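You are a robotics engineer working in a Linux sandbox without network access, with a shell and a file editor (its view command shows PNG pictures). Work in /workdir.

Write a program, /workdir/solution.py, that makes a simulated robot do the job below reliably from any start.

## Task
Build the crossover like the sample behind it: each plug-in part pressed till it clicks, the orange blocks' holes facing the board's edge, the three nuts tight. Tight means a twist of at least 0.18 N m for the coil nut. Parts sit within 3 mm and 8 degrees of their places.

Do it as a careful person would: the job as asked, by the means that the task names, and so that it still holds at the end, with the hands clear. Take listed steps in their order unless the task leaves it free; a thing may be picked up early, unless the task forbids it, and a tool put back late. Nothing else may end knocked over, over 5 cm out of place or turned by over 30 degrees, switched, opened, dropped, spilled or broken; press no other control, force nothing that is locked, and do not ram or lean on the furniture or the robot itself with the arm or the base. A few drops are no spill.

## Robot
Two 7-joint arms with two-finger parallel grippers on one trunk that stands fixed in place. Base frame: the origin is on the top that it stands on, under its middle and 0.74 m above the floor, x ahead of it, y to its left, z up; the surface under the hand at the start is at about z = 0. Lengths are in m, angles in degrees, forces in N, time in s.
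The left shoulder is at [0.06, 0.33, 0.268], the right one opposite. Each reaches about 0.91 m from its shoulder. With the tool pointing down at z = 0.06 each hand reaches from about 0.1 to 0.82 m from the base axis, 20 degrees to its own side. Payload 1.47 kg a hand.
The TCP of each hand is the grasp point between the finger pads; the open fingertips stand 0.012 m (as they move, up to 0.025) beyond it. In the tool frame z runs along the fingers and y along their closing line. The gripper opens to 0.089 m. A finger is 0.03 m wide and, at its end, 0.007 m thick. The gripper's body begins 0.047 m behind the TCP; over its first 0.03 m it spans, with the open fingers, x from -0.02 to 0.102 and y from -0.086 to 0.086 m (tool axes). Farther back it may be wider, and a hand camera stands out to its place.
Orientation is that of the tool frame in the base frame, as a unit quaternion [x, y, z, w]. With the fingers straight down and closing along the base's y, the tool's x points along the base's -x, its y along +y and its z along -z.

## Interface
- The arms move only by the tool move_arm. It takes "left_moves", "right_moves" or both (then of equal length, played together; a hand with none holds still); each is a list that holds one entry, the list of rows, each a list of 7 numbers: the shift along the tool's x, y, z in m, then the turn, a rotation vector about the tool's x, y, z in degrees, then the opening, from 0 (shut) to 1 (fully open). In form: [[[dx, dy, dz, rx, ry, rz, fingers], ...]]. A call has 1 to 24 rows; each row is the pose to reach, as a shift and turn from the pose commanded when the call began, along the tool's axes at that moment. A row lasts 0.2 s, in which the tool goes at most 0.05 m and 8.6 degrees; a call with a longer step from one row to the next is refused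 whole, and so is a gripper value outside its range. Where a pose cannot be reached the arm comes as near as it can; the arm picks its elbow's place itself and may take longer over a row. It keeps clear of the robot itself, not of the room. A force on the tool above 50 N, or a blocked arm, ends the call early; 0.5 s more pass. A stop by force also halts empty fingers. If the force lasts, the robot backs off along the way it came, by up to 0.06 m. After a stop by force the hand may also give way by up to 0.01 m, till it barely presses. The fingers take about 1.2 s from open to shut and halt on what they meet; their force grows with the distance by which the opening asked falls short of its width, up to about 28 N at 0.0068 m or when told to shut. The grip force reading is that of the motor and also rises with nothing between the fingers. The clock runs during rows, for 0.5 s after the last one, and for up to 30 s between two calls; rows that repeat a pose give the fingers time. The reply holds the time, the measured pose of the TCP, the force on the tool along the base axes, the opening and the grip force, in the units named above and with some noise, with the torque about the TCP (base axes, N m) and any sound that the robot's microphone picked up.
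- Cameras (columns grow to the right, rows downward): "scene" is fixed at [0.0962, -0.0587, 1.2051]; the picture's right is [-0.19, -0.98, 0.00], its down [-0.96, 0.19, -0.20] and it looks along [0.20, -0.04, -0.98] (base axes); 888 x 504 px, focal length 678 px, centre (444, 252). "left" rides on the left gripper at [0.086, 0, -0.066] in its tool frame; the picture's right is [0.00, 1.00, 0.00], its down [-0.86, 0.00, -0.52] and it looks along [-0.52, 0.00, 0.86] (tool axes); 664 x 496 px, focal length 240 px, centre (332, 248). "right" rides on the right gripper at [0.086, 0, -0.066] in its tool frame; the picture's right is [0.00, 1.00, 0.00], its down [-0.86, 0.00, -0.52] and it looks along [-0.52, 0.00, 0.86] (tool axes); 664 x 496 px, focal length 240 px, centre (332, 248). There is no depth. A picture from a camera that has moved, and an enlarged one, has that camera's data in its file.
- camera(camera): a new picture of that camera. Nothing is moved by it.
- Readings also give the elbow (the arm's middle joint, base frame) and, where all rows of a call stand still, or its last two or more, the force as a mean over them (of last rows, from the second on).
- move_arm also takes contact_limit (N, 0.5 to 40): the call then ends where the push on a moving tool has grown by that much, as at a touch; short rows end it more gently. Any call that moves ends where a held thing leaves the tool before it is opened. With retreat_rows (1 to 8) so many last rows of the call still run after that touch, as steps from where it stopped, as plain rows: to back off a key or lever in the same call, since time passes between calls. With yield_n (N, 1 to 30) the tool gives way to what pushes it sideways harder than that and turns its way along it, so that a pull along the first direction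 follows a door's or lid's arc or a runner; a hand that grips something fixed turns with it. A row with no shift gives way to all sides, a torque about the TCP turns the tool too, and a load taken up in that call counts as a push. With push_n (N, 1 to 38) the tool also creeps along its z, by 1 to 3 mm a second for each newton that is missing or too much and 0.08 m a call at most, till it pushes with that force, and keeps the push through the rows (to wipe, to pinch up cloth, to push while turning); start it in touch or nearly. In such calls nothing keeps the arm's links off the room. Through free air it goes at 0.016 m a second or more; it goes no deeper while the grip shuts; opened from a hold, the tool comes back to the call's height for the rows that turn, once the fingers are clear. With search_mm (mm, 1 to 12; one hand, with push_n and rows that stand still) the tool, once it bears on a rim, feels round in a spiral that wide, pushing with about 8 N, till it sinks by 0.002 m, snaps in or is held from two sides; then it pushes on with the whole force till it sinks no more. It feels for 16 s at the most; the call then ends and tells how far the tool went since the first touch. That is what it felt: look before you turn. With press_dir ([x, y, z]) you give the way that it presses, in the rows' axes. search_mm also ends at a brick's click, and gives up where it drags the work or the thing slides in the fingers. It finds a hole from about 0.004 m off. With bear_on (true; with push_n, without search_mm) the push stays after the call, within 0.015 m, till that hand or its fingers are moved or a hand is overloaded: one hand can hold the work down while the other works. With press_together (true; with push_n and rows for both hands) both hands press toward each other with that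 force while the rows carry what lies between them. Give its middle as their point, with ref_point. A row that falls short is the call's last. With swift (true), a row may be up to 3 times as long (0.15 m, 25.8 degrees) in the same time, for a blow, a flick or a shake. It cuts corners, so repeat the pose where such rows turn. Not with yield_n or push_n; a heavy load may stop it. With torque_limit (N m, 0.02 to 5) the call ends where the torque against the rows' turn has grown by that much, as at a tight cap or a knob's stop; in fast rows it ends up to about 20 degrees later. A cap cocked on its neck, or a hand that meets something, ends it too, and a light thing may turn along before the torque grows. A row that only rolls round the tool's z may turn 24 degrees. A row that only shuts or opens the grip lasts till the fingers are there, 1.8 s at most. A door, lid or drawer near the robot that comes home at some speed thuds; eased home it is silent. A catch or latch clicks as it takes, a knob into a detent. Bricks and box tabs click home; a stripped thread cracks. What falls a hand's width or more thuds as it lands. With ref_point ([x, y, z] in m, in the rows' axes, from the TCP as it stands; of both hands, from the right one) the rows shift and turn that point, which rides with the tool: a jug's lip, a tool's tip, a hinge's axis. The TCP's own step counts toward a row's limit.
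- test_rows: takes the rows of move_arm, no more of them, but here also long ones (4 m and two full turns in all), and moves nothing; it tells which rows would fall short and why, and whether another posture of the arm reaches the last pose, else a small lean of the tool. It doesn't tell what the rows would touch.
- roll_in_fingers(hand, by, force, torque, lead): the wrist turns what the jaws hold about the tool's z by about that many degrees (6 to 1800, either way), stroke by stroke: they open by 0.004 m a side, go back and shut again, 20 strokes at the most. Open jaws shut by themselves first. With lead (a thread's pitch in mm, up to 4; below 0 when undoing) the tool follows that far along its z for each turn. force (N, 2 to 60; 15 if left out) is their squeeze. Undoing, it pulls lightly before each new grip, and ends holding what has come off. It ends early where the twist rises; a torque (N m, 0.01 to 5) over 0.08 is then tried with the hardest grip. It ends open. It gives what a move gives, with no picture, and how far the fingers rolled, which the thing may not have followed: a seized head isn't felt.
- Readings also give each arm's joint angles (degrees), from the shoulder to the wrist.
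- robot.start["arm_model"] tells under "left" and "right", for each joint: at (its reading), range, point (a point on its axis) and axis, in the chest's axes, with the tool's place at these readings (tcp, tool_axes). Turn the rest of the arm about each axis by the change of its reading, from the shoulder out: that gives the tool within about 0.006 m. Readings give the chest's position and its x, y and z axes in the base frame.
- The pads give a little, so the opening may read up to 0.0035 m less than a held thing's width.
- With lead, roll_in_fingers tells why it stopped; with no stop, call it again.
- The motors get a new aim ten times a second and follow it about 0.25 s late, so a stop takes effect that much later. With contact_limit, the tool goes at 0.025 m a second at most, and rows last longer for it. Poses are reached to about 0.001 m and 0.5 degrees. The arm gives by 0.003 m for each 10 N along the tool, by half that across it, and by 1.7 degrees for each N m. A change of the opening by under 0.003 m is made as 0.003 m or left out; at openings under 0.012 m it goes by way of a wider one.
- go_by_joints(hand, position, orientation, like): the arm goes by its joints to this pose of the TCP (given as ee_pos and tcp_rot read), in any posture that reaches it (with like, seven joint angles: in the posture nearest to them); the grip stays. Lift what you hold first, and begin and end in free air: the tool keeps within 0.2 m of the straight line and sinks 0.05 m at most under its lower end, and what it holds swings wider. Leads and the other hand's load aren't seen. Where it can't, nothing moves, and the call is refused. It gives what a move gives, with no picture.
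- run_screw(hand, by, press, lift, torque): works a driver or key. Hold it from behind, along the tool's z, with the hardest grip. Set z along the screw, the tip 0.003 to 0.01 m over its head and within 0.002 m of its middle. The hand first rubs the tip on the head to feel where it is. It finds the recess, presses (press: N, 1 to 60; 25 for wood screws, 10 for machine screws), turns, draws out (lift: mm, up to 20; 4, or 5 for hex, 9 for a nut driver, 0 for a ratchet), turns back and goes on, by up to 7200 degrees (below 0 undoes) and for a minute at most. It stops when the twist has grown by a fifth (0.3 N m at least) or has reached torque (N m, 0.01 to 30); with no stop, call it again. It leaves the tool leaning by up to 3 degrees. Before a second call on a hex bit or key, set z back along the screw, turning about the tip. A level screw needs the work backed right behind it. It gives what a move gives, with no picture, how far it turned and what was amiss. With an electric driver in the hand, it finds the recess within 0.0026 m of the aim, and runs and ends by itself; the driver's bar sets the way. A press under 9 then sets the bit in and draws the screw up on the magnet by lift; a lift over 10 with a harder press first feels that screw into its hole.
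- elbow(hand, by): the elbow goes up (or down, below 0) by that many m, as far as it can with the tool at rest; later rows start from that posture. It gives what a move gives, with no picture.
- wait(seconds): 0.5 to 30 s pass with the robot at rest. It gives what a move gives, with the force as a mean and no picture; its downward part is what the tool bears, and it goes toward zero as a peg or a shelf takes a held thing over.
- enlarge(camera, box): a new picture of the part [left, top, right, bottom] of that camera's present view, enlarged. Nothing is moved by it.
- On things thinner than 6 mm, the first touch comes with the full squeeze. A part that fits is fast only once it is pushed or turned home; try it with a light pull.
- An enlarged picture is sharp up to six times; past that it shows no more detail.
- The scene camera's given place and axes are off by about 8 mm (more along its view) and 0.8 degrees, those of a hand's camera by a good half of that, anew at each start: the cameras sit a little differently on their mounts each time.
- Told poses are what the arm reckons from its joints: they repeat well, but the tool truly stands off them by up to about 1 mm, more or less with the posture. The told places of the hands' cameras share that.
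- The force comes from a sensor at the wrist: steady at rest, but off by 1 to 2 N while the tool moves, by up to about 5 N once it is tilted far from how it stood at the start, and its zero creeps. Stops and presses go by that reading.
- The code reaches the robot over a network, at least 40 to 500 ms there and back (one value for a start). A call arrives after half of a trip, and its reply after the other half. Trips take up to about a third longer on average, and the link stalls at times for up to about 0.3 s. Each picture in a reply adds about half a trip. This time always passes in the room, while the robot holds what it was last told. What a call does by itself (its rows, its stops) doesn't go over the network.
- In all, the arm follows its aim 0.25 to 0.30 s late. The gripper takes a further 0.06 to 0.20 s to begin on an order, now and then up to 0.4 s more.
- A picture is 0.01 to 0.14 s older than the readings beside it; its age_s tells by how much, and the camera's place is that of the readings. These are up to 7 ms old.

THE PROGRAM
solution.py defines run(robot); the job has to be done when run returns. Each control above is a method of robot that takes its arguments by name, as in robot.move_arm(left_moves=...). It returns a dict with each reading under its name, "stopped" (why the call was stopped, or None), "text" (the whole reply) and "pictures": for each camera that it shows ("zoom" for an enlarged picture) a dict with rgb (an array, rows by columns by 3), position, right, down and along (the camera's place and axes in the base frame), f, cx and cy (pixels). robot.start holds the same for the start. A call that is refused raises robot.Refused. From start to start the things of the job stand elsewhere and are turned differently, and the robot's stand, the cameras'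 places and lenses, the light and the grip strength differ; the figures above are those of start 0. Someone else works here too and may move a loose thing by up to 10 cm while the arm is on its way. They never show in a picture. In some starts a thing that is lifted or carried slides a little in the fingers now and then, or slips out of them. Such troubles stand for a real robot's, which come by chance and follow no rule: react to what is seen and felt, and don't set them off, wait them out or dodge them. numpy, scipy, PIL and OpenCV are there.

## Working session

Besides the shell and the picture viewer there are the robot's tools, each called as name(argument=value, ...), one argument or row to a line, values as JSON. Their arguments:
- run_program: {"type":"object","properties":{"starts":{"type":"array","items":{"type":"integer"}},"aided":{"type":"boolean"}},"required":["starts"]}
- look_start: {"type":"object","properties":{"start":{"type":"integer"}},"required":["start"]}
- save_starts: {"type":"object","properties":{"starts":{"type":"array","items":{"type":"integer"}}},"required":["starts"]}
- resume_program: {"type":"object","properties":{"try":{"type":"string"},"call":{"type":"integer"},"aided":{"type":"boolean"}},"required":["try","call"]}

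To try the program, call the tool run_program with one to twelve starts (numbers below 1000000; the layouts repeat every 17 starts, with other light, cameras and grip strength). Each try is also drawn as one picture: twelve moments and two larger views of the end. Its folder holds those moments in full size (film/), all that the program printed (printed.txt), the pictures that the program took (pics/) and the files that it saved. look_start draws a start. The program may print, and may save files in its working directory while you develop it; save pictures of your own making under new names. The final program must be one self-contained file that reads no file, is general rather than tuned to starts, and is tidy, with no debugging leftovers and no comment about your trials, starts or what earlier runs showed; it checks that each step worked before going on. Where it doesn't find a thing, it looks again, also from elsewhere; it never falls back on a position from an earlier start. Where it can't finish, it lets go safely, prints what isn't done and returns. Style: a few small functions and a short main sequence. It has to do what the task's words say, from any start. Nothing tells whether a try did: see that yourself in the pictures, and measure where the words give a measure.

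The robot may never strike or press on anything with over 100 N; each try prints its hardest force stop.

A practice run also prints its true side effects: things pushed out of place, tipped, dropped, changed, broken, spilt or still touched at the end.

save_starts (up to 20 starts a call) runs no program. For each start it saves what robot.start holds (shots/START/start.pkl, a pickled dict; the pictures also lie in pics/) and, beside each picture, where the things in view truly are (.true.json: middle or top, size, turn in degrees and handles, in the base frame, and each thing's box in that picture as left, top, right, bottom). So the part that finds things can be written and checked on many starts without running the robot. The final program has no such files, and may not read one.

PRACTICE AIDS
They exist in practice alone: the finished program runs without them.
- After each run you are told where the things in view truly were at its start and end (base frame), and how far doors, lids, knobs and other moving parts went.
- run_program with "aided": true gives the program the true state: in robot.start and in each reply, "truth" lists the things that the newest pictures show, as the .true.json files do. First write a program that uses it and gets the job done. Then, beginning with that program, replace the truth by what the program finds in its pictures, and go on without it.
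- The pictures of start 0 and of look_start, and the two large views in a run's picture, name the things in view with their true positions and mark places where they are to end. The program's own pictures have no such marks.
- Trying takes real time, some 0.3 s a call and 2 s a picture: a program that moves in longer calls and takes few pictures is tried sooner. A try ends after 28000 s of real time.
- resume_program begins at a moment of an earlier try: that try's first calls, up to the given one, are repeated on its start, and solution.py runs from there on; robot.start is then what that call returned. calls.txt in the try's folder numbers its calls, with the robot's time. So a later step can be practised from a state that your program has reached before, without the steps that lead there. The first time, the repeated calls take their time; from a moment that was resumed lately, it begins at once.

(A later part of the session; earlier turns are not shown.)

```bash
cd /workdir; cat src/a_geometry.py src/b_parts.py src/c_arm.py
```

```text
"""Assembles the loudspeaker crossover like the sample that stands behind it.

Lengths are in millimetres and angles in degrees; a pose is a 4x4 matrix in the base frame.
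"""
from dataclasses import dataclass
from itertools import chain, islice, pairwise, product

import cv2
import numpy as np
from numpy.linalg import inv, norm
from scipy.optimize import least_squares
from scipy.spatial.transform import Rotation


class Trouble(Exception):
    """A step did not work out: look again and try anew."""


# ---------------------------------------------------------------- geometry

def shift(x=0.0, y=0.0, z=0.0):
    pose = np.eye(4)
    pose[:3, 3] = x, y, z
    return pose


def turn(axis, degrees):
    """The turn about a coordinate axis; an array of angles gives a stack of poses."""
    i, j = {"x": (1, 2), "y": (2, 0), "z": (0, 1)}[axis]
    angle = np.radians(degrees)
    pose = np.zeros(np.shape(angle) + (4, 4)) + np.eye(4)
    pose[..., i, i] = pose[..., j, j] = np.cos(angle)
    pose[..., j, i], pose[..., i, j] = np.sin(angle), -np.sin(angle)
    return pose


def pose_of(position, rotation):
    pose = shift(*position)
    pose[:3, :3] = rotation.as_matrix()
    return pose


def nudge(six):
    """The pose for a shift and a rotation vector."""
    return pose_of(six[:3], Rotation.from_rotvec(six[3:], degrees=True))


def six_of(pose):
    return np.r_[pose[:3, 3], Rotation.from_matrix(pose[:3, :3]).as_rotvec(degrees=True)]


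def carry(pose, points):
    return np.asarray(points, float) @ pose[..., :3, :3].swapaxes(-1, -2) + pose[..., None, :3, 3]


def bearing(y, x):
    return np.degrees(np.arctan2(y, x))


def apart(a, b):
    """The level distance between two poses."""
    return norm(a[:2, 3] - b[:2, 3])


def pointing(yaw, tilt):
    """Fingers down, then the hand leaned towards `yaw`; a positive tilt raises the camera's side."""
    return turn("z", yaw) @ turn("y", 180 + tilt)


def prism(pose, length, width, top, rounding=0.0):
    """An obstacle that stands on the table: an upright box with rounded corners."""
    return [*pose[:2, 3], *pose[:2, 0], length / 2 - rounding, width / 2 - rounding, rounding, top]


def gap_to_prisms(points, prisms):
    x, y, cos, sin, half_x, half_y, rounding, top = np.transpose(prisms)
    dx, dy = points[..., :1] - x, points[..., 1:2] - y
    along = np.maximum(abs(dx * cos + dy * sin) - half_x, 0)
    across = np.maximum(abs(dy * cos - dx * sin) - half_y, 0)
    level = np.maximum(np.sqrt(along ** 2 + across ** 2) - rounding, 0)
    return np.sqrt((level ** 2 + np.maximum(points[..., 2:3] - top, 0) ** 2).min(-1))


def gap_between(balls, others):
    """The narrowest gap between two sets of balls (x, y, z, radius)."""
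    offset = balls[..., :, None, :] - others[..., None, :, :] * [1, 1, 1, -1]
    return (norm(offset[..., :3], axis=-1) - offset[..., 3]).min((-1, -2))


def carry_balls(pose, balls):
    centres = carry(pose, balls[:, :3])
    return np.concatenate([centres, np.zeros(centres.shape[:-1] + (1,)) + balls[:, 3:]], -1)


# ---------------------------------------------------------------- the parts and their seats

HALF_TURN = turn("z", [0, 180])
ANY_TURN = turn("z", np.arange(0, 360, 30))


@dataclass(eq=False)
class Kind:
    """A kind of part. Its frame: x along its length, y through its thickness, z from foot to top."""
    name: str
    colour: str
    size: tuple
    alike: np.ndarray  # the turns that leave it as it was
    marks: tuple = ()  # print, screws or holes: (middle, size, share of ink)
    rims: tuple = ()  # a round part's circles: (radius, height above its middle)
    looks: np.ndarray = None  # the turns that leave it looking as it did, if there are more of them

    def __post_init__(self):
        self.size = np.array(self.size, float)
        self.looks = self.alike if self.looks is None else self.looks
        if self.rims:
            circle = turn("z", np.arange(0, 360, 7.5))[:, :3, 0]
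            self.corners = np.vstack([radius * circle + [0, 0, z] for radius, z in self.rims])
        else:
            bevelled = self.size / 2 - 0.6 * (1 - np.eye(3))
            self.corners = np.vstack([bevelled * signs for signs in product((-1, 1), repeat=3)])

    def extent(self, direction):
        """How far the part reaches from its middle along a direction in its own frame."""
        return (self.corners @ direction).max()

    def resting(self, x, y, turned):
        """Its pose on the table."""
        return shift(x, y, self.extent(-turned[2, :3])) @ turned

    def nearest(self, pose, old):
        """Of the poses that look like this one, that which is turned least from an old one."""
        return max(pose @ self.looks, key=lambda other: np.vdot(other[:3, :3], old[:3, :3]))

    def same_way(self, a, b):
        return np.vdot(self.nearest(a, b)[:3, :3], b[:3, :3]) > 2.8

    def flips_needed(self, pose):
        """How many quarter turns it takes to stand the part on its foot."""
        return round(1 - (pose @ self.alike)[:, 2, 2].max())

    def obstacle(self, pose):
        """The prism that holds the part."""
        level = pose[:2, np.argmin(abs(pose[2, :3]))]
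        frame = shift(*pose[:3, 3]) @ turn("z", bearing(level[1], level[0]))
        reach = abs(carry(inv(frame) @ pose, self.corners)).max(0)
        rounding = reach[:2].min() if self.rims and abs(pose[2, 2]) > 0.9 else 0
        return prism(frame, 2 * reach[0], 2 * reach[1], pose[2, 3] + reach[2], rounding)


def printed(name, colour, size, text_height, text_size):
    marks = [((0, y, text_height), text_size, 0.25) for y in (-size[1] / 2, size[1] / 2)]
    return Kind(name, colour, size, HALF_TURN, marks)


def coil(name, width, height):
    return Kind(name, "coil", (width, width, height), np.r_[ANY_TURN, ANY_TURN @ turn("x", 180)],
                rims=[(width / 2, -height / 2), (width / 2, height / 2)])


BLOCK = Kind("terminal block", "orange", (24, 16, 22), turn("z", [0]),
             [((x, 2.5, 11), (3.5, 3, 0), 0.8) for x in (-6, 6)] + [((x, -8, 2.7), (4, 0, 5), 0.8) for x in (-6, 6)])
LINK = Kind("level link", "purple", (21, 13, 21), HALF_TURN,
            looks=np.vstack([HALF_TURN @ turn("y", angle) for angle in (0, 90, 180, 270)]))
RESISTOR = printed("power resistor", "white", (48, 12, 19), 3.3, (34, 0, 3.5))
YELLOW_FILM = printed("yellow film capacitor", "yellow", (38, 18, 31), 9.7, (27, 0, 3.5))
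RED_FILM = printed("red film capacitor", "red", (27, 14, 25), 6.6, (20, 0, 4.5))
CAN = Kind("round capacitor", "blue", (25, 25, 42), ANY_TURN, [((0, 0, 21), (11, 11, 0), 0.8)],
           [(11.7, -21), (12.5, -20), (12.5, 20), (11.7, 21)])
COILS = [coil("large coil", 58, 32), coil("medium coil", 48, 27), coil("small coil", 38, 22)]
NUT = Kind("coil nut", "yellow", (26, 26, 17), ANY_TURN, rims=[(8, -8.5), (12.9, -3.2), (12.9, 7.2)])
KINDS = [BLOCK, LINK, RESISTOR, YELLOW_FILM, RED_FILM, CAN, *COILS, NUT]

# The board's frame: x from IN towards +3 dB, y towards the coils, z = 0 on its top face.
BOARD_SIZE, BOARD_TOP = (299.2, 189.5), 9.6
RIM_HEIGHT, RIM_WALL, SOCKET_PLAY = 6, 2.6, 0.6
LINK_SLOTS = [(42, -68), (80, -68), (118, -68)]
SOCKETS = ([(BLOCK, x, -70, 0) for x in (-122, -70, -18)] + [(LINK, x, y, 90) for x, y in LINK_SLOTS]
           + [(RESISTOR, 112, 10, 0), (RESISTOR, 112, -28, 0), (RED_FILM, 45, -12, 0), (YELLOW_FILM, -12, -12, 0),
              (CAN, -122, -12, 0), (CAN, -70, -12, 0)])
STUDS = list(zip(COILS, (-102, -8, 78), (55, 55, 55)))
STUD_OVER_COIL, THREAD_PITCH, NUT_TURNS = 10.3, 1.0, 6
SAMPLE_ROW_HEIGHT = 55  # of the blocks on the sloping sample
SAMPLE_STEPS = [(-22, 75), (12, 122), (55, 172)]  # its height, from so far behind that row on


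@dataclass(eq=False)
class Seat:
    """A place on the board and the part that belongs there."""
    kind: Kind
    pose: np.ndarray  # of the seated part, in the board's frame
    entry: float  # how far above that the part meets the rim or the stud
    needs: "Seat" = None
    filled: bool = False
    done: bool = False
    tries: int = 0


@dataclass(eq=False)
class Part:
    """A loose part, as it was seen from `distance` away."""
    kind: Kind
    pose: np.ndarray
    distance: float = 0
    tries: int = 0


def make_seats(link_slot):
    seats = [Seat(kind, shift(x, y, kind.size[2] / 2) @ turn("z", yaw), RIM_HEIGHT)
             for kind, x, y, yaw in SOCKETS if kind is not LINK or (x, y) == link_slot]
    coils = [Seat(kind, shift(x, y, kind.size[2] / 2), kind.size[2] + STUD_OVER_COIL) for kind, x, y in STUDS]
    nuts = [Seat(NUT, seat.pose @ shift(z=(seat.kind.size[2] + NUT.size[2]) / 2), STUD_OVER_COIL, seat) for seat in coils]
    return seats + coils + nuts


# ---------------------------------------------------------------- the arms

LINKS = [(0, 0, 0), (0, 0, 293), (52.5, 0, 0), (-77.5, 0, 342.5), (0, 0, 0), (-76, 0, 97), (0, 0, 150)]
LINK_BALLS = {
    1: [(0, 65, 0, 58), (0, 60, 70, 54), (0, 20, 135, 56), (0, 0, 195, 54)],
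    2: [(0, 0, -50, 54), (35, 35, 0, 60)],
    3: [(0, -60, 0, 60), (-40, -65, 50, 56), (-77, -45, 95, 58), (-77, 0, 140, 52)],
    4: [(0, 0, -150, 50), (0, -45, -85, 36), (0, -62, -40, 40), (0, -45, 0, 48)],
    5: [(0, 0, 0, 46), (-50, 0, 0, 52), (-76, 0, 35, 48), (-76, 0, 80, 46)],
}
SHOULDER_BALLS, WRIST_BALLS = 4, 7
BODY_BALLS = ([(x, y, -66, 21) for x in (-6, 17) for y in (-34, 0, 34)]
              + [(0, -17, -100, 40), (0, 17, -100, 40), (0, 0, -135, 44), (58, 0, -100, 20), (92, 0, -83, 25)]
              + [(-42, y, z, 18) for y in (-15, 15) for z in (-97, -112)])
FIXED_BALLS = ([(60, y, z, 42 + z / 20) for y in (-330, 330) for z in range(40, 300, 47)]
               + [(0, 0, 30, 50), (0, 0, 90, 45)])
BASES = [prism(shift(60, y), 140, 140, 320, 70) for y in (-330, 330)]
MAST = [prism(shift(), 110, 110, 100, 55), prism(shift(-15), 180, 64, 120), prism(shift(), 50, 50, 2000, 25)]
FIXTURES = BASES + MAST
FINGER_HALF_WIDTH, FINGER_THICKNESS = 16, 7
FULL_OPENING = 89
EASY_TWIST = 60
PARKED = np.array([0, -14, 0, 74, 0, 120, 0.0])
JOINT_EFFORT = np.array([1, 1, 1, 1, 0.6, 0.6, 0.3])
LEVEL_HAND = np.eye(7) + np.outer([0, -1, 0, 1, 0, 0, 0], np.eye(7)[5])  # the wrist makes up for shoulder and elbow


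def fingertips(opening):
    """How far the fingertips stand beyond the TCP."""
    return np.sqrt(55 ** 2 - (opening / 2 - 9) ** 2) - 29.7


def hand_balls(opening):
    finger = ([(x, 3.5, back, 3.5) for x in np.linspace(-13, 13, 5) for back in (3, 9)]
              + [(x, 6.5, back, 7) for x in (-10, 0, 10) for back in (17, 26, 35)]
              + [(0, 8, 46, 11), (0, 20, 60, 13), (0, 30, 74, 13)])
    return np.array([(x, side * (opening / 2 + out), fingertips(opening) - back, radius)
                     for side in (-1, 1) for x, out, back, radius in finger] + BODY_BALLS)


def twist(joints):
    """How far the upper arm and the forearm are rolled."""
    return 0.5 * abs(joints[..., 2]) + 0.4 * abs(joints[..., 4])


class Arm:
    """One arm: its kinematics, its shape, and moves that are checked against the bench."""

    def __init__(self, cell, name):
        self.cell, self.name = cell, name
        model = cell.robot.start["arm_model"][name]
        self.shoulder = 1000 * (np.array(model["point"][0]) + cell.robot.start["chest position"])
        self.signs = np.where(np.arange(7) % 2, 1, np.sign(model["axis"][0][2]))
        self.limits = np.transpose(model["range"])
        self.mount, self.white = np.eye(4), None  # the camera's corrections
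        self.trim = np.eye(4)  # makes the tool's pose agree with the latest picture
        self.trail = []  # the detour by which it came here

    def read(self, key):
        return np.array(self.cell.reading[f"{self.name}_{key}"])

    @property
    def tool(self):
        return pose_of(1000 * self.read("ee_pos"), Rotation.from_quat(self.read("tcp_rot"))) @ self.trim

    @property
    def joints(self):
        return self.read("joint angles") * self.signs

    @property
    def opening(self):
        return 1000 * float(self.read("grip_width"))

    def frames(self, joints):
        """The seven joint frames and the tool's."""
        frame, frames = shift(*self.shoulder), []
        for j, link in enumerate(LINKS):
            frames.append(frame @ turn("zy"[j % 2], joints[..., j]))
            frame = frames[-1] @ shift(*link)
        return frames + [frame @ turn("z", 180)]

    def postures(self, tool):
        """Joint angles that reach a pose, solved in closed form for many angles of the last joint."""
        q7 = np.repeat(np.arange(-162, 163, 3.0), 2)
        wrist = tool @ turn("z", 180 - q7) @ shift(*-np.add(LINKS[5], LINKS[6]))
        reach = np.einsum("nij,ni->nj", wrist[:, :3, :3], wrist[:, :3, 3] - self.shoulder)
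        upper, fore = np.add(LINKS[1], LINKS[2]), np.array(LINKS[3])
        with np.errstate(invalid="ignore"):
            bend = np.arccos(((reach ** 2).sum(1) - upper @ upper - fore @ fore) / (2 * norm(upper) * norm(fore)))
            q4 = np.degrees(bend) + bearing(upper[0], upper[2]) - bearing(fore[0], fore[2])
            span = turn("y", -q4)[:, :3, :3] @ upper + fore
            q5 = np.degrees(np.arcsin(-reach[:, 1] / span[:, 0]))
        q5[1::2] = 180 - q5[1::2]
        q6 = bearing(span[:, 0] * np.cos(np.radians(q5)), span[:, 2]) - bearing(reach[:, 0], reach[:, 2])
        ball = wrist @ turn("y", -q6) @ turn("z", -q5) @ turn("y", -q4)
        q2 = bearing(np.hypot(ball[:, 0, 2], ball[:, 1, 2]), ball[:, 2, 2])
        joints = np.c_[bearing(ball[:, 1, 2], ball[:, 0, 2]), q2, bearing(ball[:, 2, 1], -ball[:, 2, 0]),
                       q4, q5, q6, q7]
        joints = np.r_[joints, joints * [1, -1, 1, 1, 1, 1, 1] + [180, 0, 180, 0, 0, 0, 0]]
        joints = (joints + 180) % 360 - 180
        return joints[self.allowed(joints)]

    def slack(self, joints):
        return np.minimum(joints - self.limits[0], self.limits[1] - joints).min(-1)

    def allowed(self, joints):
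        """Off the joints' ends, with the elbow bent, and the wrist not high over the shoulder."""
        shoulder, elbow = joints[..., 1], joints[..., 3]
        return (self.slack(joints) > 10) & (abs(joints[..., 0]) < 140) & (elbow > 38) & (elbow < 166) & (shoulder > np.where(elbow > 135, -60, -35))

    def strain(self, joints):
        """How awkward a posture is: twisted, near a joint's end or far from the present one."""
        return (twist(joints) + 3 * np.maximum(30 - self.slack(joints), 0)
                + 5 * np.maximum(joints[:, 3] - 150, 0) + 80 * (joints[:, 5] < 0)
                + 0.3 * abs(joints - self.joints) @ JOINT_EFFORT)

    def balls(self, joints, opening):
        """The links and the hand with its load as two sets of balls."""
        frames = self.frames(joints)
        mirror = np.array([1, self.signs[0], 1, 1])
        links = [carry_balls(frames[j], balls * mirror) for j, balls in LINK_BALLS.items()]
        hand = hand_balls(opening)
        if (pick := self.cell.holding) and pick.arm is self:
            hand = np.r_[[[*inv(pick.hold)[:3, 3], norm(pick.kind.size) / 2.3]], hand]
        return np.concatenate(links, -2), carry_balls(frames[7], hand)

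    def room(self, joints, opening, other_joints):
        """The narrowest gap between the arm and anything else, for each posture."""
        links, hand = self.balls(joints, opening)
        other_links, other_hand = self.other.balls(other_joints, self.other.opening)
        moving = np.concatenate([links[:, SHOULDER_BALLS:], hand], 1)
        bulk = moving[:, moving[0, :, 3] > 10]
        fingers = hand[:, :-len(BODY_BALLS)]
        off_bases = gap_to_prisms(fingers, BASES) - fingers[..., 3] - 22 * (fingers[..., 2].min(1, keepdims=True) > 45)
        return np.min([self.cell.gap(moving), gap_between(bulk, np.r_[other_links, other_hand]) - 30,
                       gap_between(hand[:, hand[0, :, 3] > 5], links[:, :-WRIST_BALLS]) - 25, off_bases.min(1)], 0)

    @property
    def other(self):
        return next(arm for arm in self.cell.arms if arm is not self)

    def posture_for(self, tool, opening, margin, rise=0, any_wrist=False):
        """(strain, joints) of the easiest free posture `rise` above a pose from which it sinks onto that pose."""
        if self.cell.gap(carry_balls(tool, hand_balls(opening))) < margin:
            return None
        low, high = self.postures(tool), self.postures(shift(z=rise) @ tool)
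        high = high[(high[:, 5] > 8) | any_wrist]
        if not len(low) or not len(high):
            return None
        high = high[np.argsort(self.strain(high))[::2][:24]]
        change = abs(high[:, None] - low).max(-1)
        room = np.minimum(self.room(high, opening, PARKED), self.room(low[change.argmin(1)], opening, PARKED))
        strain = self.strain(high) + 8 * np.maximum(margin + 6 - room, 0)
        strain[(room < margin) | (change.min(1) > 8 + rise / 3)] = np.inf
        return (strain.min(), high[strain.argmin()]) if np.isfinite(strain.min()) else None

    def way_is_free(self, start, goal):
        """Whether the straight way in joint space keeps a margin, which may shrink towards its ends."""
        way = np.linspace(start, goal, int(abs(goal - start) @ JOINT_EFFORT / 6) + 3)
        hand = self.balls(way, self.opening)[1]
        room = np.minimum(self.room(way, self.opening, self.other.joints), (hand[..., 2] - hand[..., 3]).min(1) - 40)
        gone = np.r_[0, np.cumsum(norm(np.diff(self.frames(way)[7][:, :3, 3], axis=0), axis=1))]
        near_end = [min(room[i], 0) + 0.5 * max(room[i], 0) + 0.1 * abs(gone - gone[i]) for i in (0, -1)]
        return (room >= np.minimum(np.min(near_end, 0), 18) - 0.1).all()

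    def route(self, goal, direct):
        """Postures that lead to the goal, found by growing a tree from either end."""
        if direct and self.way_is_free(self.joints, goal):
            return [goal]
        trees, random = ([[self.joints]], [[goal]]), self.cell.random
        for via in reversed(self.trail):
            if self.way_is_free(trees[0][-1][-1], via):
                trees[0].append(trees[0][-1] + [via])
        for count in range(500):
            spread = 4 + count / 4
            via = self.joints + (0.5 + random.uniform(-0.5, 0.5) * min(spread / 15, 1)) * (goal - self.joints)
            if count > 250:  # a narrow place: feel on from where one of the trees has got to
                spread, via = 35, random.choice([way[-1] for way in trees[count % 2]])
            via += spread * random.normal([0, -0.4, 0, -0.3, 0, 0, 0], [0.6, 0.5, 0.3, 0.5, 0.3, 0.3, 0.6]) @ LEVEL_HAND
            if not self.allowed(via) or self.room(via[None], self.opening, self.other.joints) < 20:
                continue
            ways = [min(tree, key=lambda way: abs(way[-1] - via) @ JOINT_EFFORT) for tree in trees]
            free = [self.way_is_free(way[-1], via) for way in ways]
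            if all(free):
                return ways[0][1:] + [via] + ways[1][::-1]
            if any(free):
                trees[free.index(True)].append(ways[free.index(True)] + [via])
        raise Trouble("found no free way for the arm")

    def swing(self, start, goal):
        """A straight move in joint space; in short pieces where the tool strays, leans far or is refused."""
        frames = self.frames(np.linspace(start, goal, 15))
        path, leans = frames[7][:, :3, 3], frames[7][:, 2, 2].max() > -0.55
        strays = norm(path - np.linspace(path[0], path[-1], 15), axis=1).max() > 150
        sags = path[:, 2].min() < min(path[0, 2], path[-1, 2]) - 35
        step, self.trim = abs(goal - start).max(), np.eye(4)
        if step < 28 or not (leans or strays or sags or min(goal[5], start[5]) < 0):
            try:
                reply = self.cell.call("go_by_joints", hand=self.name, position=(path[-1] / 1000).tolist(),
                                       orientation=Rotation.from_matrix(frames[7][-1, :3, :3]).as_quat().tolist(),
                                       like=(goal * self.signs).tolist())
            except self.cell.robot.Refused:
                if step < 14:
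                    raise
            else:
                if reply["stopped"] or norm((self.frames(self.joints)[3] - frames[3][-1])[:3, 3]) > 120:
                    raise Trouble("the arm did not get to where it was sent")
                return
        self.swing(start, (start + goal) / 2)
        self.swing((start + goal) / 2, goal)

    def travel(self, goal):
        for attempt in range(4):
            try:
                way = [self.joints, *self.route(goal, direct=not attempt)]
                self.trail = way[1:-1]
                for start, end in pairwise(way):
                    self.swing(start, end)
                return
            except self.cell.robot.Refused:
                continue
        raise Trouble("the arm refused every way")

    def park(self):
        if abs(self.joints - PARKED)[:6].max() > 12:
            self.travel(PARKED)

    def go(self, joints):
        self.other.park()
        self.cell.active = self
        self.travel(joints)

    def slide(self, target, opening, step=30, **options):
        """A short straight move; an opening of 0 holds on with the full grip."""
        move = six_of(inv(self.tool) @ target)
        count = int(max(norm(move[:3]) / step, norm(move[3:]) / 6)) + 1
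        return self.rows([move * (k + 1) / count for k in range(count)], opening, **options)

    def rows(self, moves, opening, **options):
        rows = [[*(move[:3] / 1000), *move[3:], min(opening / FULL_OPENING, 1)] for move in moves]
        return self.cell.call("move_arm", **{f"{self.name}_moves": [np.array(rows).tolist()]}, **options)

    def grip(self, opening):
        return self.rows([np.zeros(6)] * 2, opening)
```

```bash
cd /workdir; cat src/d_vision.py
```

```text
# ---------------------------------------------------------------- vision

CAMERA_MOUNT = shift(86, 0, -66) @ turn("y", -31.2) @ turn("z", 90)
HUES = {"red": (-2, 10), "orange": (20, 12), "yellow": (47, 14), "green": (150, 35), "blue": (226, 16),
        "purple": (268, 24), "white": (45, 0), "coil": (45, 0)}
PLAN_CORNER, PLAN_STEP, PLAN_SHAPE = np.array([-200, -1000]), 1.5, (1340, 740)
COMPASS_TURNS = turn("z", np.arange(0, 360, 15))
COMPASS = COMPASS_TURNS[:, :2, 0]
RESTS = [np.eye(4), turn("x", 90), turn("y", 90)]
ON_TABLE, ANY_WAY = np.eye(6)[[0, 1, 5]], np.eye(6)


def disc(diameter):
    return cv2.getStructuringElement(cv2.MORPH_ELLIPSE, (int(diameter) | 1,) * 2)


def opened(mask, diameter):
    return cv2.morphologyEx(mask.astype(np.uint8), cv2.MORPH_OPEN, disc(diameter))


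def large_patches(mask, side):
    _, labels, stats, _ = cv2.connectedComponentsWithStats(mask)
    return (stats[:, cv2.CC_STAT_AREA] > side ** 2)[labels] & (labels > 0)


def sample_at(image, pixels):
    pixels = np.float32(pixels)
    return cv2.remap(np.float32(image), pixels[..., 0], pixels[..., 1], cv2.INTER_LINEAR, borderValue=(np.nan,) * 3)


def chroma(rgb):
    """Hue and saturation as one complex number."""
    return (rgb @ np.exp(2j * np.pi / 3 * np.arange(3)).astype(np.complex64)) / (rgb.max(-1) + 0.08)


class View:
    """A picture from a hand's camera, with the table's grey as its white."""

    def __init__(self, arm, picture):
        self.arm, self.raw, self.focal = arm, picture["rgb"], picture["f"]
        self.centre = np.array([picture["cx"], picture["cy"]]) - 0.5
        axes = np.transpose([picture["right"], picture["down"], picture["along"]])
        self.told = pose_of(1000 * np.array(picture["position"]), Rotation.from_matrix(axes))
        self.balls = np.vstack([part for each in arm.cell.arms for part in each.balls(each.joints, each.opening)]
                               + [FIXED_BALLS])

    @property
    def pose(self):
        return self.told @ self.arm.mount

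    @property
    def eye(self):
        return self.pose[:3, 3]

    @property
    def rgb(self):
        return cv2.GaussianBlur(np.float32(self.raw / self.arm.white), (0, 0), 0.7)

    def pixels(self, points):
        seen = carry(inv(self.pose), points)
        return seen[..., :2] / np.maximum(seen[..., 2:], 1) * self.focal + self.centre

    def dropped(self, points, z=0.0):
        """Where the lines of sight through these points meet a level."""
        return self.eye[:2] + (points - self.eye)[..., :2] * (self.eye[2] - z) / (self.eye[2] - points[..., 2:])

    def unhidden(self):
        """The pixels that the robot itself does not cover."""
        mask = np.ones(self.raw.shape[:2], np.uint8)
        mask[int(self.centre[1] + 0.74 * self.focal):] = 0
        for ball in self.balls:
            ray = ball[:3] - self.eye
            if ray @ self.pose[:3, 2] > 1.3 * ball[3] + 20 and (ball[3] < 15 or norm(ray) > 130):
                across = np.linalg.svd(ray[None])[2][1:]
                ring = self.pixels(ball[:3] + (1.1 * ball[3] + 1) * COMPASS @ across)
                cv2.fillConvexPoly(mask, np.int32(ring), 0)
        return mask

    def likeness(self, colour):
        """From 0 on the table and the board to 1 on things of this colour."""
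        if colour == "green":
            green = self.rgb @ np.float32([-1, 1, 0])
            return green / np.maximum(cv2.blur(cv2.dilate(green, disc(25)), (25, 25)), 0.35 * np.percentile(green, 97))
        tint = (chroma(self.rgb) * np.exp(-1j * np.radians(HUES[colour][0]))).real
        if HUES[colour][1]:
            return np.clip(tint / 0.35, 0, 1)
        return np.clip(cv2.GaussianBlur(tint, (0, 0), 1.2) / 0.11, -1, 1.3)


class Plan:
    """A view laid flat on the table's plane."""

    def __init__(self, view):
        self.view = view
        grid = shift(*PLAN_CORNER) @ np.diag([PLAN_STEP, PLAN_STEP, 1, 1])
        lens = np.array([[view.focal, 0, view.centre[0]], [0, view.focal, view.centre[1]], [0, 0, 1]])
        warp = lens @ (inv(view.pose) @ grid)[:3, [0, 1, 3]]
        self.rgb, unhidden = [cv2.warpPerspective(image, warp, PLAN_SHAPE[::-1], flags=cv2.INTER_LINEAR | cv2.WARP_INVERSE_MAP)
                              for image in (view.rgb, np.float32(view.unhidden()))]
        y, x = np.ogrid[:PLAN_SHAPE[0], :PLAN_SHAPE[1]]
        spot = self.cells(view.eye[:2])
        near = np.hypot(x - spot[0], y - spot[1]) * PLAN_STEP < 1.9 * view.eye[2]
        self.seen = (unhidden > 0.99) & near & (warp[2, 0] * x + warp[2, 1] * y + warp[2, 2] > 0)
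        self.chroma = chroma(self.rgb)
        self.grey = self.seen & (abs(self.chroma) < 0.16)
        warmth = (self.chroma * np.exp(-1j * np.radians(HUES["white"][0]))).real
        usual = cv2.medianBlur(np.uint8(128 + 500 * np.where(self.grey, warmth, 0)), 75) / 500 - 0.256
        self.pale = self.seen & (cv2.blur(warmth, (3, 3)) - usual > 0.045) & (abs(self.chroma) < 0.3)
        self.table = self.grey & ~self.pale & (self.rgb[..., 1] > 0.55)

    @staticmethod
    def cells(points):
        return (points - PLAN_CORNER) / PLAN_STEP

    def hide(self, corners):
        """Leaves out what a thing with these corners covers."""
        outline = cv2.convexHull(np.int32(np.rint(self.cells(self.view.dropped(corners)))))
        self.seen &= cv2.fillConvexPoly(np.zeros(PLAN_SHAPE, np.uint8), outline, 1) == 0
        self.pale &= self.seen

    def mask(self, colour):
        if colour == "white":
            return self.pale
        if colour == "coil":
            return self.pale | self.mask("orange") | self.mask("yellow")
        hue, spread = HUES[colour]
        off = np.angle(self.chroma * np.exp(-1j * np.radians(hue)), deg=True)
        return self.seen & (abs(off) < spread) & (abs(self.chroma) > (0.15 if colour == "green" else 0.27))

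    def blobs(self, colour, smallest, largest, thinnest=4.5):
        """The convex outlines of this colour's patches between two widths."""
        contours, _ = cv2.findContours(opened(self.mask(colour), thinnest / PLAN_STEP), cv2.RETR_LIST, cv2.CHAIN_APPROX_SIMPLE)
        hulls = [cv2.convexHull(contour)[:, 0] * PLAN_STEP + PLAN_CORNER for contour in contours
                 if cv2.contourArea(contour, oriented=True) < -0.3 * (smallest / PLAN_STEP) ** 2]
        return [hull for hull in hulls if smallest < np.ptp(hull, axis=0).max() < largest]

    def share(self, mask, points):
        return np.nan_to_num(sample_at(mask[..., None].view(np.uint8), self.cells(points)[None])).mean()

    def parts(self, sought):
        """The loose parts that show whole, with the table around them; a poor match will do for the sought kind."""
        found = []
        for colour in {kind.colour for kind in KINDS}:
            for hull in self.blobs(colour, 12, 130):
                middle, reach = hull.mean(0), (hull @ COMPASS.T).argmax(0)
                ring = hull[reach] + 6 * COMPASS
                if self.share(self.grey, ring) < 0.45 or self.share(self.seen, ring) < 0.8:
                    continue
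                inner = (hull[reach] + middle) / 2
                if colour == "coil" and self.share(self.pale, inner) < 0.4 and self.share(self.mask("orange"), inner) < 0.4:
                    continue
                misfit, kind, pose = min(((misfit, kind, pose) for kind in KINDS if kind.colour == colour
                                          for misfit, pose in self.guesses(kind, hull)), key=lambda guess: guess[0])
                distance = norm(self.view.eye - pose[:3, 3])
                if misfit < (1 + distance / 300) * (1.8 if kind is sought else 1):
                    found.append((misfit + 0.6 * (colour == "white"), Part(kind, pose, distance)))
        parts = []
        for _, part in sorted(found, key=lambda entry: entry[0]):
            if all(apart(part.pose, other.pose) > 0.4 * (part.kind.size[1] + other.kind.size[1]) for other in parts):
                parts.append(part)
        return parts

    def guesses(self, kind, hull):
        """(misfit, pose) of the best match of a kind's outline with a patch, for each way that it may rest."""
        ray = np.r_[hull.mean(0), 0] - self.view.eye
        for rest in RESTS[:2 if kind.rims else 3]:
            pose = kind.resting(0, 0, rest)
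            spot = self.view.eye + ray * (1 - pose[2, 3] / self.view.eye[2])
            poses = shift(*spot[:2]) @ turn("z", np.arange(0, 180, 6)) @ pose
            miss = (hull @ COMPASS.T).max(0) - (self.view.dropped(carry(poses, kind.corners)) @ COMPASS.T).max(1)
            offset = miss @ COMPASS * 2 / len(COMPASS)
            miss -= offset @ COMPASS.T + np.clip(miss.mean(1, keepdims=True), -1.5, 0.5)
            misfit = np.sqrt((miss ** 2).mean(1))
            best = misfit.argmin()
            yield misfit[best], shift(*offset[best] * (1 - pose[2, 3] / self.view.eye[2])) @ poses[best]

    def link_slot(self):
        """The slot that the sample's link is in, judged from the row of blocks beside it, and that row's frame."""
        blocks, links = [[self.view.dropped(np.r_[cv2.minAreaRect(np.float32(hull))[0], 0], SAMPLE_ROW_HEIGHT)
                          for hull in self.blobs(colour, 12, 80)] for colour in ("orange", "purple")]
        for first, last, link in product(blocks, blocks, links):
            length = norm(last - first)
            if 88 < length < 122 and min(norm(block - (first + last) / 2) for block in blocks) < 7:
                row = shift(*first) @ turn("z", bearing(*(last - first)[::-1]))
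                along, across, _ = carry(inv(row), [[*link, 0]])[0] * 104 / length
                for slot in LINK_SLOTS:
                    if abs(along - 122 - slot[0]) < 14 and abs(across) < 15:
                        return slot, row @ shift(122)
        return None


def balance_white(view):
    """Takes the table's grey in a picture of the bench's middle as that camera's white."""
    view.arm.white = np.median(view.raw.reshape(-1, 3), 0).mean() * np.ones(3)
    left, top = Plan.cells(np.array([100, -350])).astype(int)
    right, bottom = Plan.cells(np.array([500, 350])).astype(int)
    for _ in range(3):
        plan = Plan(view)
        view.arm.white *= np.median(plan.rgb[top:bottom, left:right][plan.grey[top:bottom, left:right]], 0)


def part_outline(kind):
    """A function that gives a part's silhouette, as short strokes, from where the eye is in the part's frame."""
    def strokes(eye):
        sight = kind.corners - eye
        across = np.linalg.svd(eye[None])[2][1:]
        across[1] *= np.sign(np.cross(*across) @ -eye)
        flat = np.float32(sight @ across.T / (sight @ -eye)[:, None] * (eye @ eye))
        order = cv2.convexHull(flat, returnPoints=False)[:, 0]
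        order = np.r_[order, order[0]]
        run = np.r_[0, np.cumsum(norm(np.diff(flat[order], axis=0), axis=1))]
        stops = np.linspace(0, run[-1] - 0.1, 90)[:, None] + [0, 0.1]
        return np.stack([np.interp(stops, run, axis) for axis in kind.corners[order].T], -1)
    return strokes


def board_outline(eye):
    """The board's edge, sockets and printed rings as strokes that all have green on the same side."""
    def loop(place, half, is_round, green_inside, low, high, raised_inside):
        if is_round:
            outward = COMPASS
            points = outward * half[0]
        else:
            steps = np.linspace(-0.7, 0.7, 6 if half[0] < 50 else 40)
            outward = np.repeat(COMPASS[::6], len(steps), 0)
            points = (outward + np.tile(steps, 4)[:, None] * outward[:, ::-1]) * half
        points, outward = points @ place[:2, :2].T + place[:2, 3], outward @ place[:2, :2].T
        wall_shows = (((eye[:2] - points) * outward).sum(1) > 0) == raised_inside
        start = np.c_[points, np.where(wall_shows, low, high)]
        return np.stack([start, start + np.c_[outward[:, ::-1] * [0.1, -0.1], 0 * wall_shows] * (1 if green_inside else -1)], 1)

    loops = [loop(np.eye(4), np.divide(BOARD_SIZE, 2), False, True, -1.6, 0, True)]
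    for kind, x, y, yaw in SOCKETS:
        place, half = shift(x, y) @ turn("z", yaw), kind.size[:2] / 2 + SOCKET_PLAY
        loops += [loop(place, half, kind.rims, True, 0, RIM_HEIGHT, False),
                  loop(place, half + RIM_WALL, kind.rims, False, 0, RIM_HEIGHT, True)]
    for kind, x, y in STUDS:
        loops += [loop(shift(x, y), kind.size / 2 + out, True, out < 2, 0, 0, True) for out in (0.6, 2.8)]
    return np.vstack(loops)


def fit_edges(view, likeness, outline, pose, freedoms, reaches):
    """Moves a pose till its outline lies on the picture's edges; gives it and the share of the outline that does."""
    for reach in reaches:
        strokes = outline((inv(pose) @ view.pose)[:3, 3])
        start, end = view.pixels(carry(pose, strokes)).swapaxes(0, 1)
        normal = (end - start)[:, ::-1] * [1, -1] / (norm(end - start, axis=1, keepdims=True) + 1e-9)
        scale = view.focal / norm(pose[:3, 3] - view.eye)
        blur = max(1, 0.4 * scale)
        steps = np.arange(-1, 1.001, blur / 3 / (reach * scale + 2 * blur)) * (reach * scale + 2 * blur)
        profile = sample_at(likeness, start[:, None] + normal[:, None] * steps[:, None])
        shown = np.isfinite(profile).all(1)
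        fall = np.nan_to_num(profile[:, :-6] - profile[:, 6:])
        peak = fall.argmax(1)
        weight = np.maximum(fall - 0.6 * fall.max(1, keepdims=True), 0) * (abs(np.arange(fall.shape[1]) - peak[:, None]) < 6)
        target = start + normal * (weight @ steps[3:-3] / (weight.sum(1) + 1e-9))[:, None]
        use = shown & (fall.max(1) > 0.2)
        if use.sum() < 20:
            return pose, 0.0

        def moved(amounts):
            centre = shift(*pose[:3, 3])
            return centre @ nudge(amounts @ freedoms) @ inv(centre) @ pose

        def misses(amounts):
            off = view.pixels(carry(moved(amounts), strokes[use, 0])) - target[use]
            return np.r_[(off * normal[use]).sum(1) / scale, 0.02 * amounts]

        fit = least_squares(misses, np.zeros(len(freedoms)), loss="cauchy", f_scale=max(reach / 4, 0.3), max_nfev=12)
        pose = moved(fit.x)
    return pose, np.exp(-(fit.fun[:use.sum()] / max(0.6, 1 / scale)) ** 2).sum() / shown.sum()


def marks_agree(view, kind, pose):
    """Above zero where the marks that should show on a part so placed do show, below zero where they don't."""
    rgb, likeness, score = view.rgb, view.likeness(kind.colour), 0.0
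    spread = np.random.default_rng(0).uniform(-0.5, 0.5, (1, 400, 3))
    for middle, size, share in kind.marks:
        flat = np.equal(size, 0)
        sight = (inv(pose) @ view.pose)[:3, 3] - middle
        if sight @ (flat * np.sign(middle)) > 0.22 * norm(sight):
            mark = view.pixels(carry(pose, middle + spread * size))
            face = view.pixels(carry(pose, np.where(flat, middle, 0.7 * spread * kind.size)))
            ink = sample_at(rgb, mark).max(-1) < 0.72 * np.percentile(sample_at(rgb, face).max(-1), 70)
            if kind.colour != "white":
                ink |= sample_at(likeness, mark) < 0.55
            score += np.clip(2.5 * ink.mean() / share - 1, -1, 1)
    return score


def fit_part(view, kind, pose, reaches=(5, 2.5, 1.2), freedoms=ON_TABLE):
    return fit_edges(view, view.likeness(kind.colour), part_outline(kind), pose, freedoms, reaches)


def likely_poses(plan, zoom, part):
    """(evidence, pose) for each way that a part may lie, from its outline and its marks."""
    kind, spot, poses = part.kind, plan.view.dropped(part.pose[:3, 3]), []
    patch = min(plan.blobs(kind.colour, 12, 130), key=lambda hull: norm(hull.mean(0) - spot), default=None)
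    if patch is None or norm(patch.mean(0) - spot) > 25:
        return []
    for (_, guess), yaw, over in product(plan.guesses(kind, patch), (0, 90, 180, 270), (0, 180)):
        turned = turn("z", yaw) @ shift(*-guess[:3, 3]) @ guess @ turn("y" if abs(guess[2, 0]) > 0.5 else "x", over)
        if not any(kind.same_way(turned, pose) for pose in poses):
            poses.append(kind.resting(*guess[:2, 3], turned))
    fits = [fit_part(zoom, kind, pose) for pose in poses]
    return [(10 * score + marks_agree(zoom, kind, pose), pose) for pose, score in fits if score > 0.55]


def find_board(plan):
    """The board's pose from a picture that shows most of it, or None."""
    view, fits = plan.view, []
    for hull in plan.blobs("green", 150, 420):
        middle, sides, angle = cv2.minAreaRect(np.float32(view.dropped(np.c_[hull, 0 * hull[:, 0]], BOARD_TOP)))
        if abs(np.sort(sides)[::-1] - BOARD_SIZE).max() < 25:
            for yaw in angle + 90 * (sides[1] > sides[0]) + np.array([0, 180]):
                guess = shift(*middle, BOARD_TOP) @ turn("z", yaw)
                fits.append(fit_edges(view, view.likeness("green"), board_outline, guess, ANY_WAY, (10, 5, 2.5, 1.5)))
    fits.sort(key=lambda fit: -fit[1])
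    return fits[0][0] if fits and fits[0][1] > max(0.3, 1.4 * fits[1][1]) else None


def levelled(pose, z):
    return shift(*pose[:2, 3], z) @ turn("z", bearing(pose[1, 0], pose[0, 0]))


def calibrate(arm, sightings):
    """Corrects the camera's mount so that its (view, board pose) sightings agree; gives that pose, or None."""
    points = np.array([(x, y, 0) for x in (-110, 0, 110) for y in (-70, 70)])
    seen = [view.pixels(carry(pose, points)) for view, pose in sightings]
    start = levelled(sightings[-1][1], BOARD_TOP)

    def misses(guess):
        arm.mount, board = nudge(guess[:6]), start @ nudge(guess[6:] @ ON_TABLE)
        off = [view.pixels(carry(board, points)) - pixels for (view, _), pixels in zip(sightings, seen)]
        return np.r_[np.ravel(off), guess[:6] * [0.3, 0.3, 0.3, 3, 3, 3]]

    best = least_squares(misses, np.zeros(9), loss="soft_l1").x
    if abs(misses(best)[:-6]).max() > 3:
        arm.mount = np.eye(4)
        return None
    return start @ nudge(best[6:] @ ON_TABLE)
```

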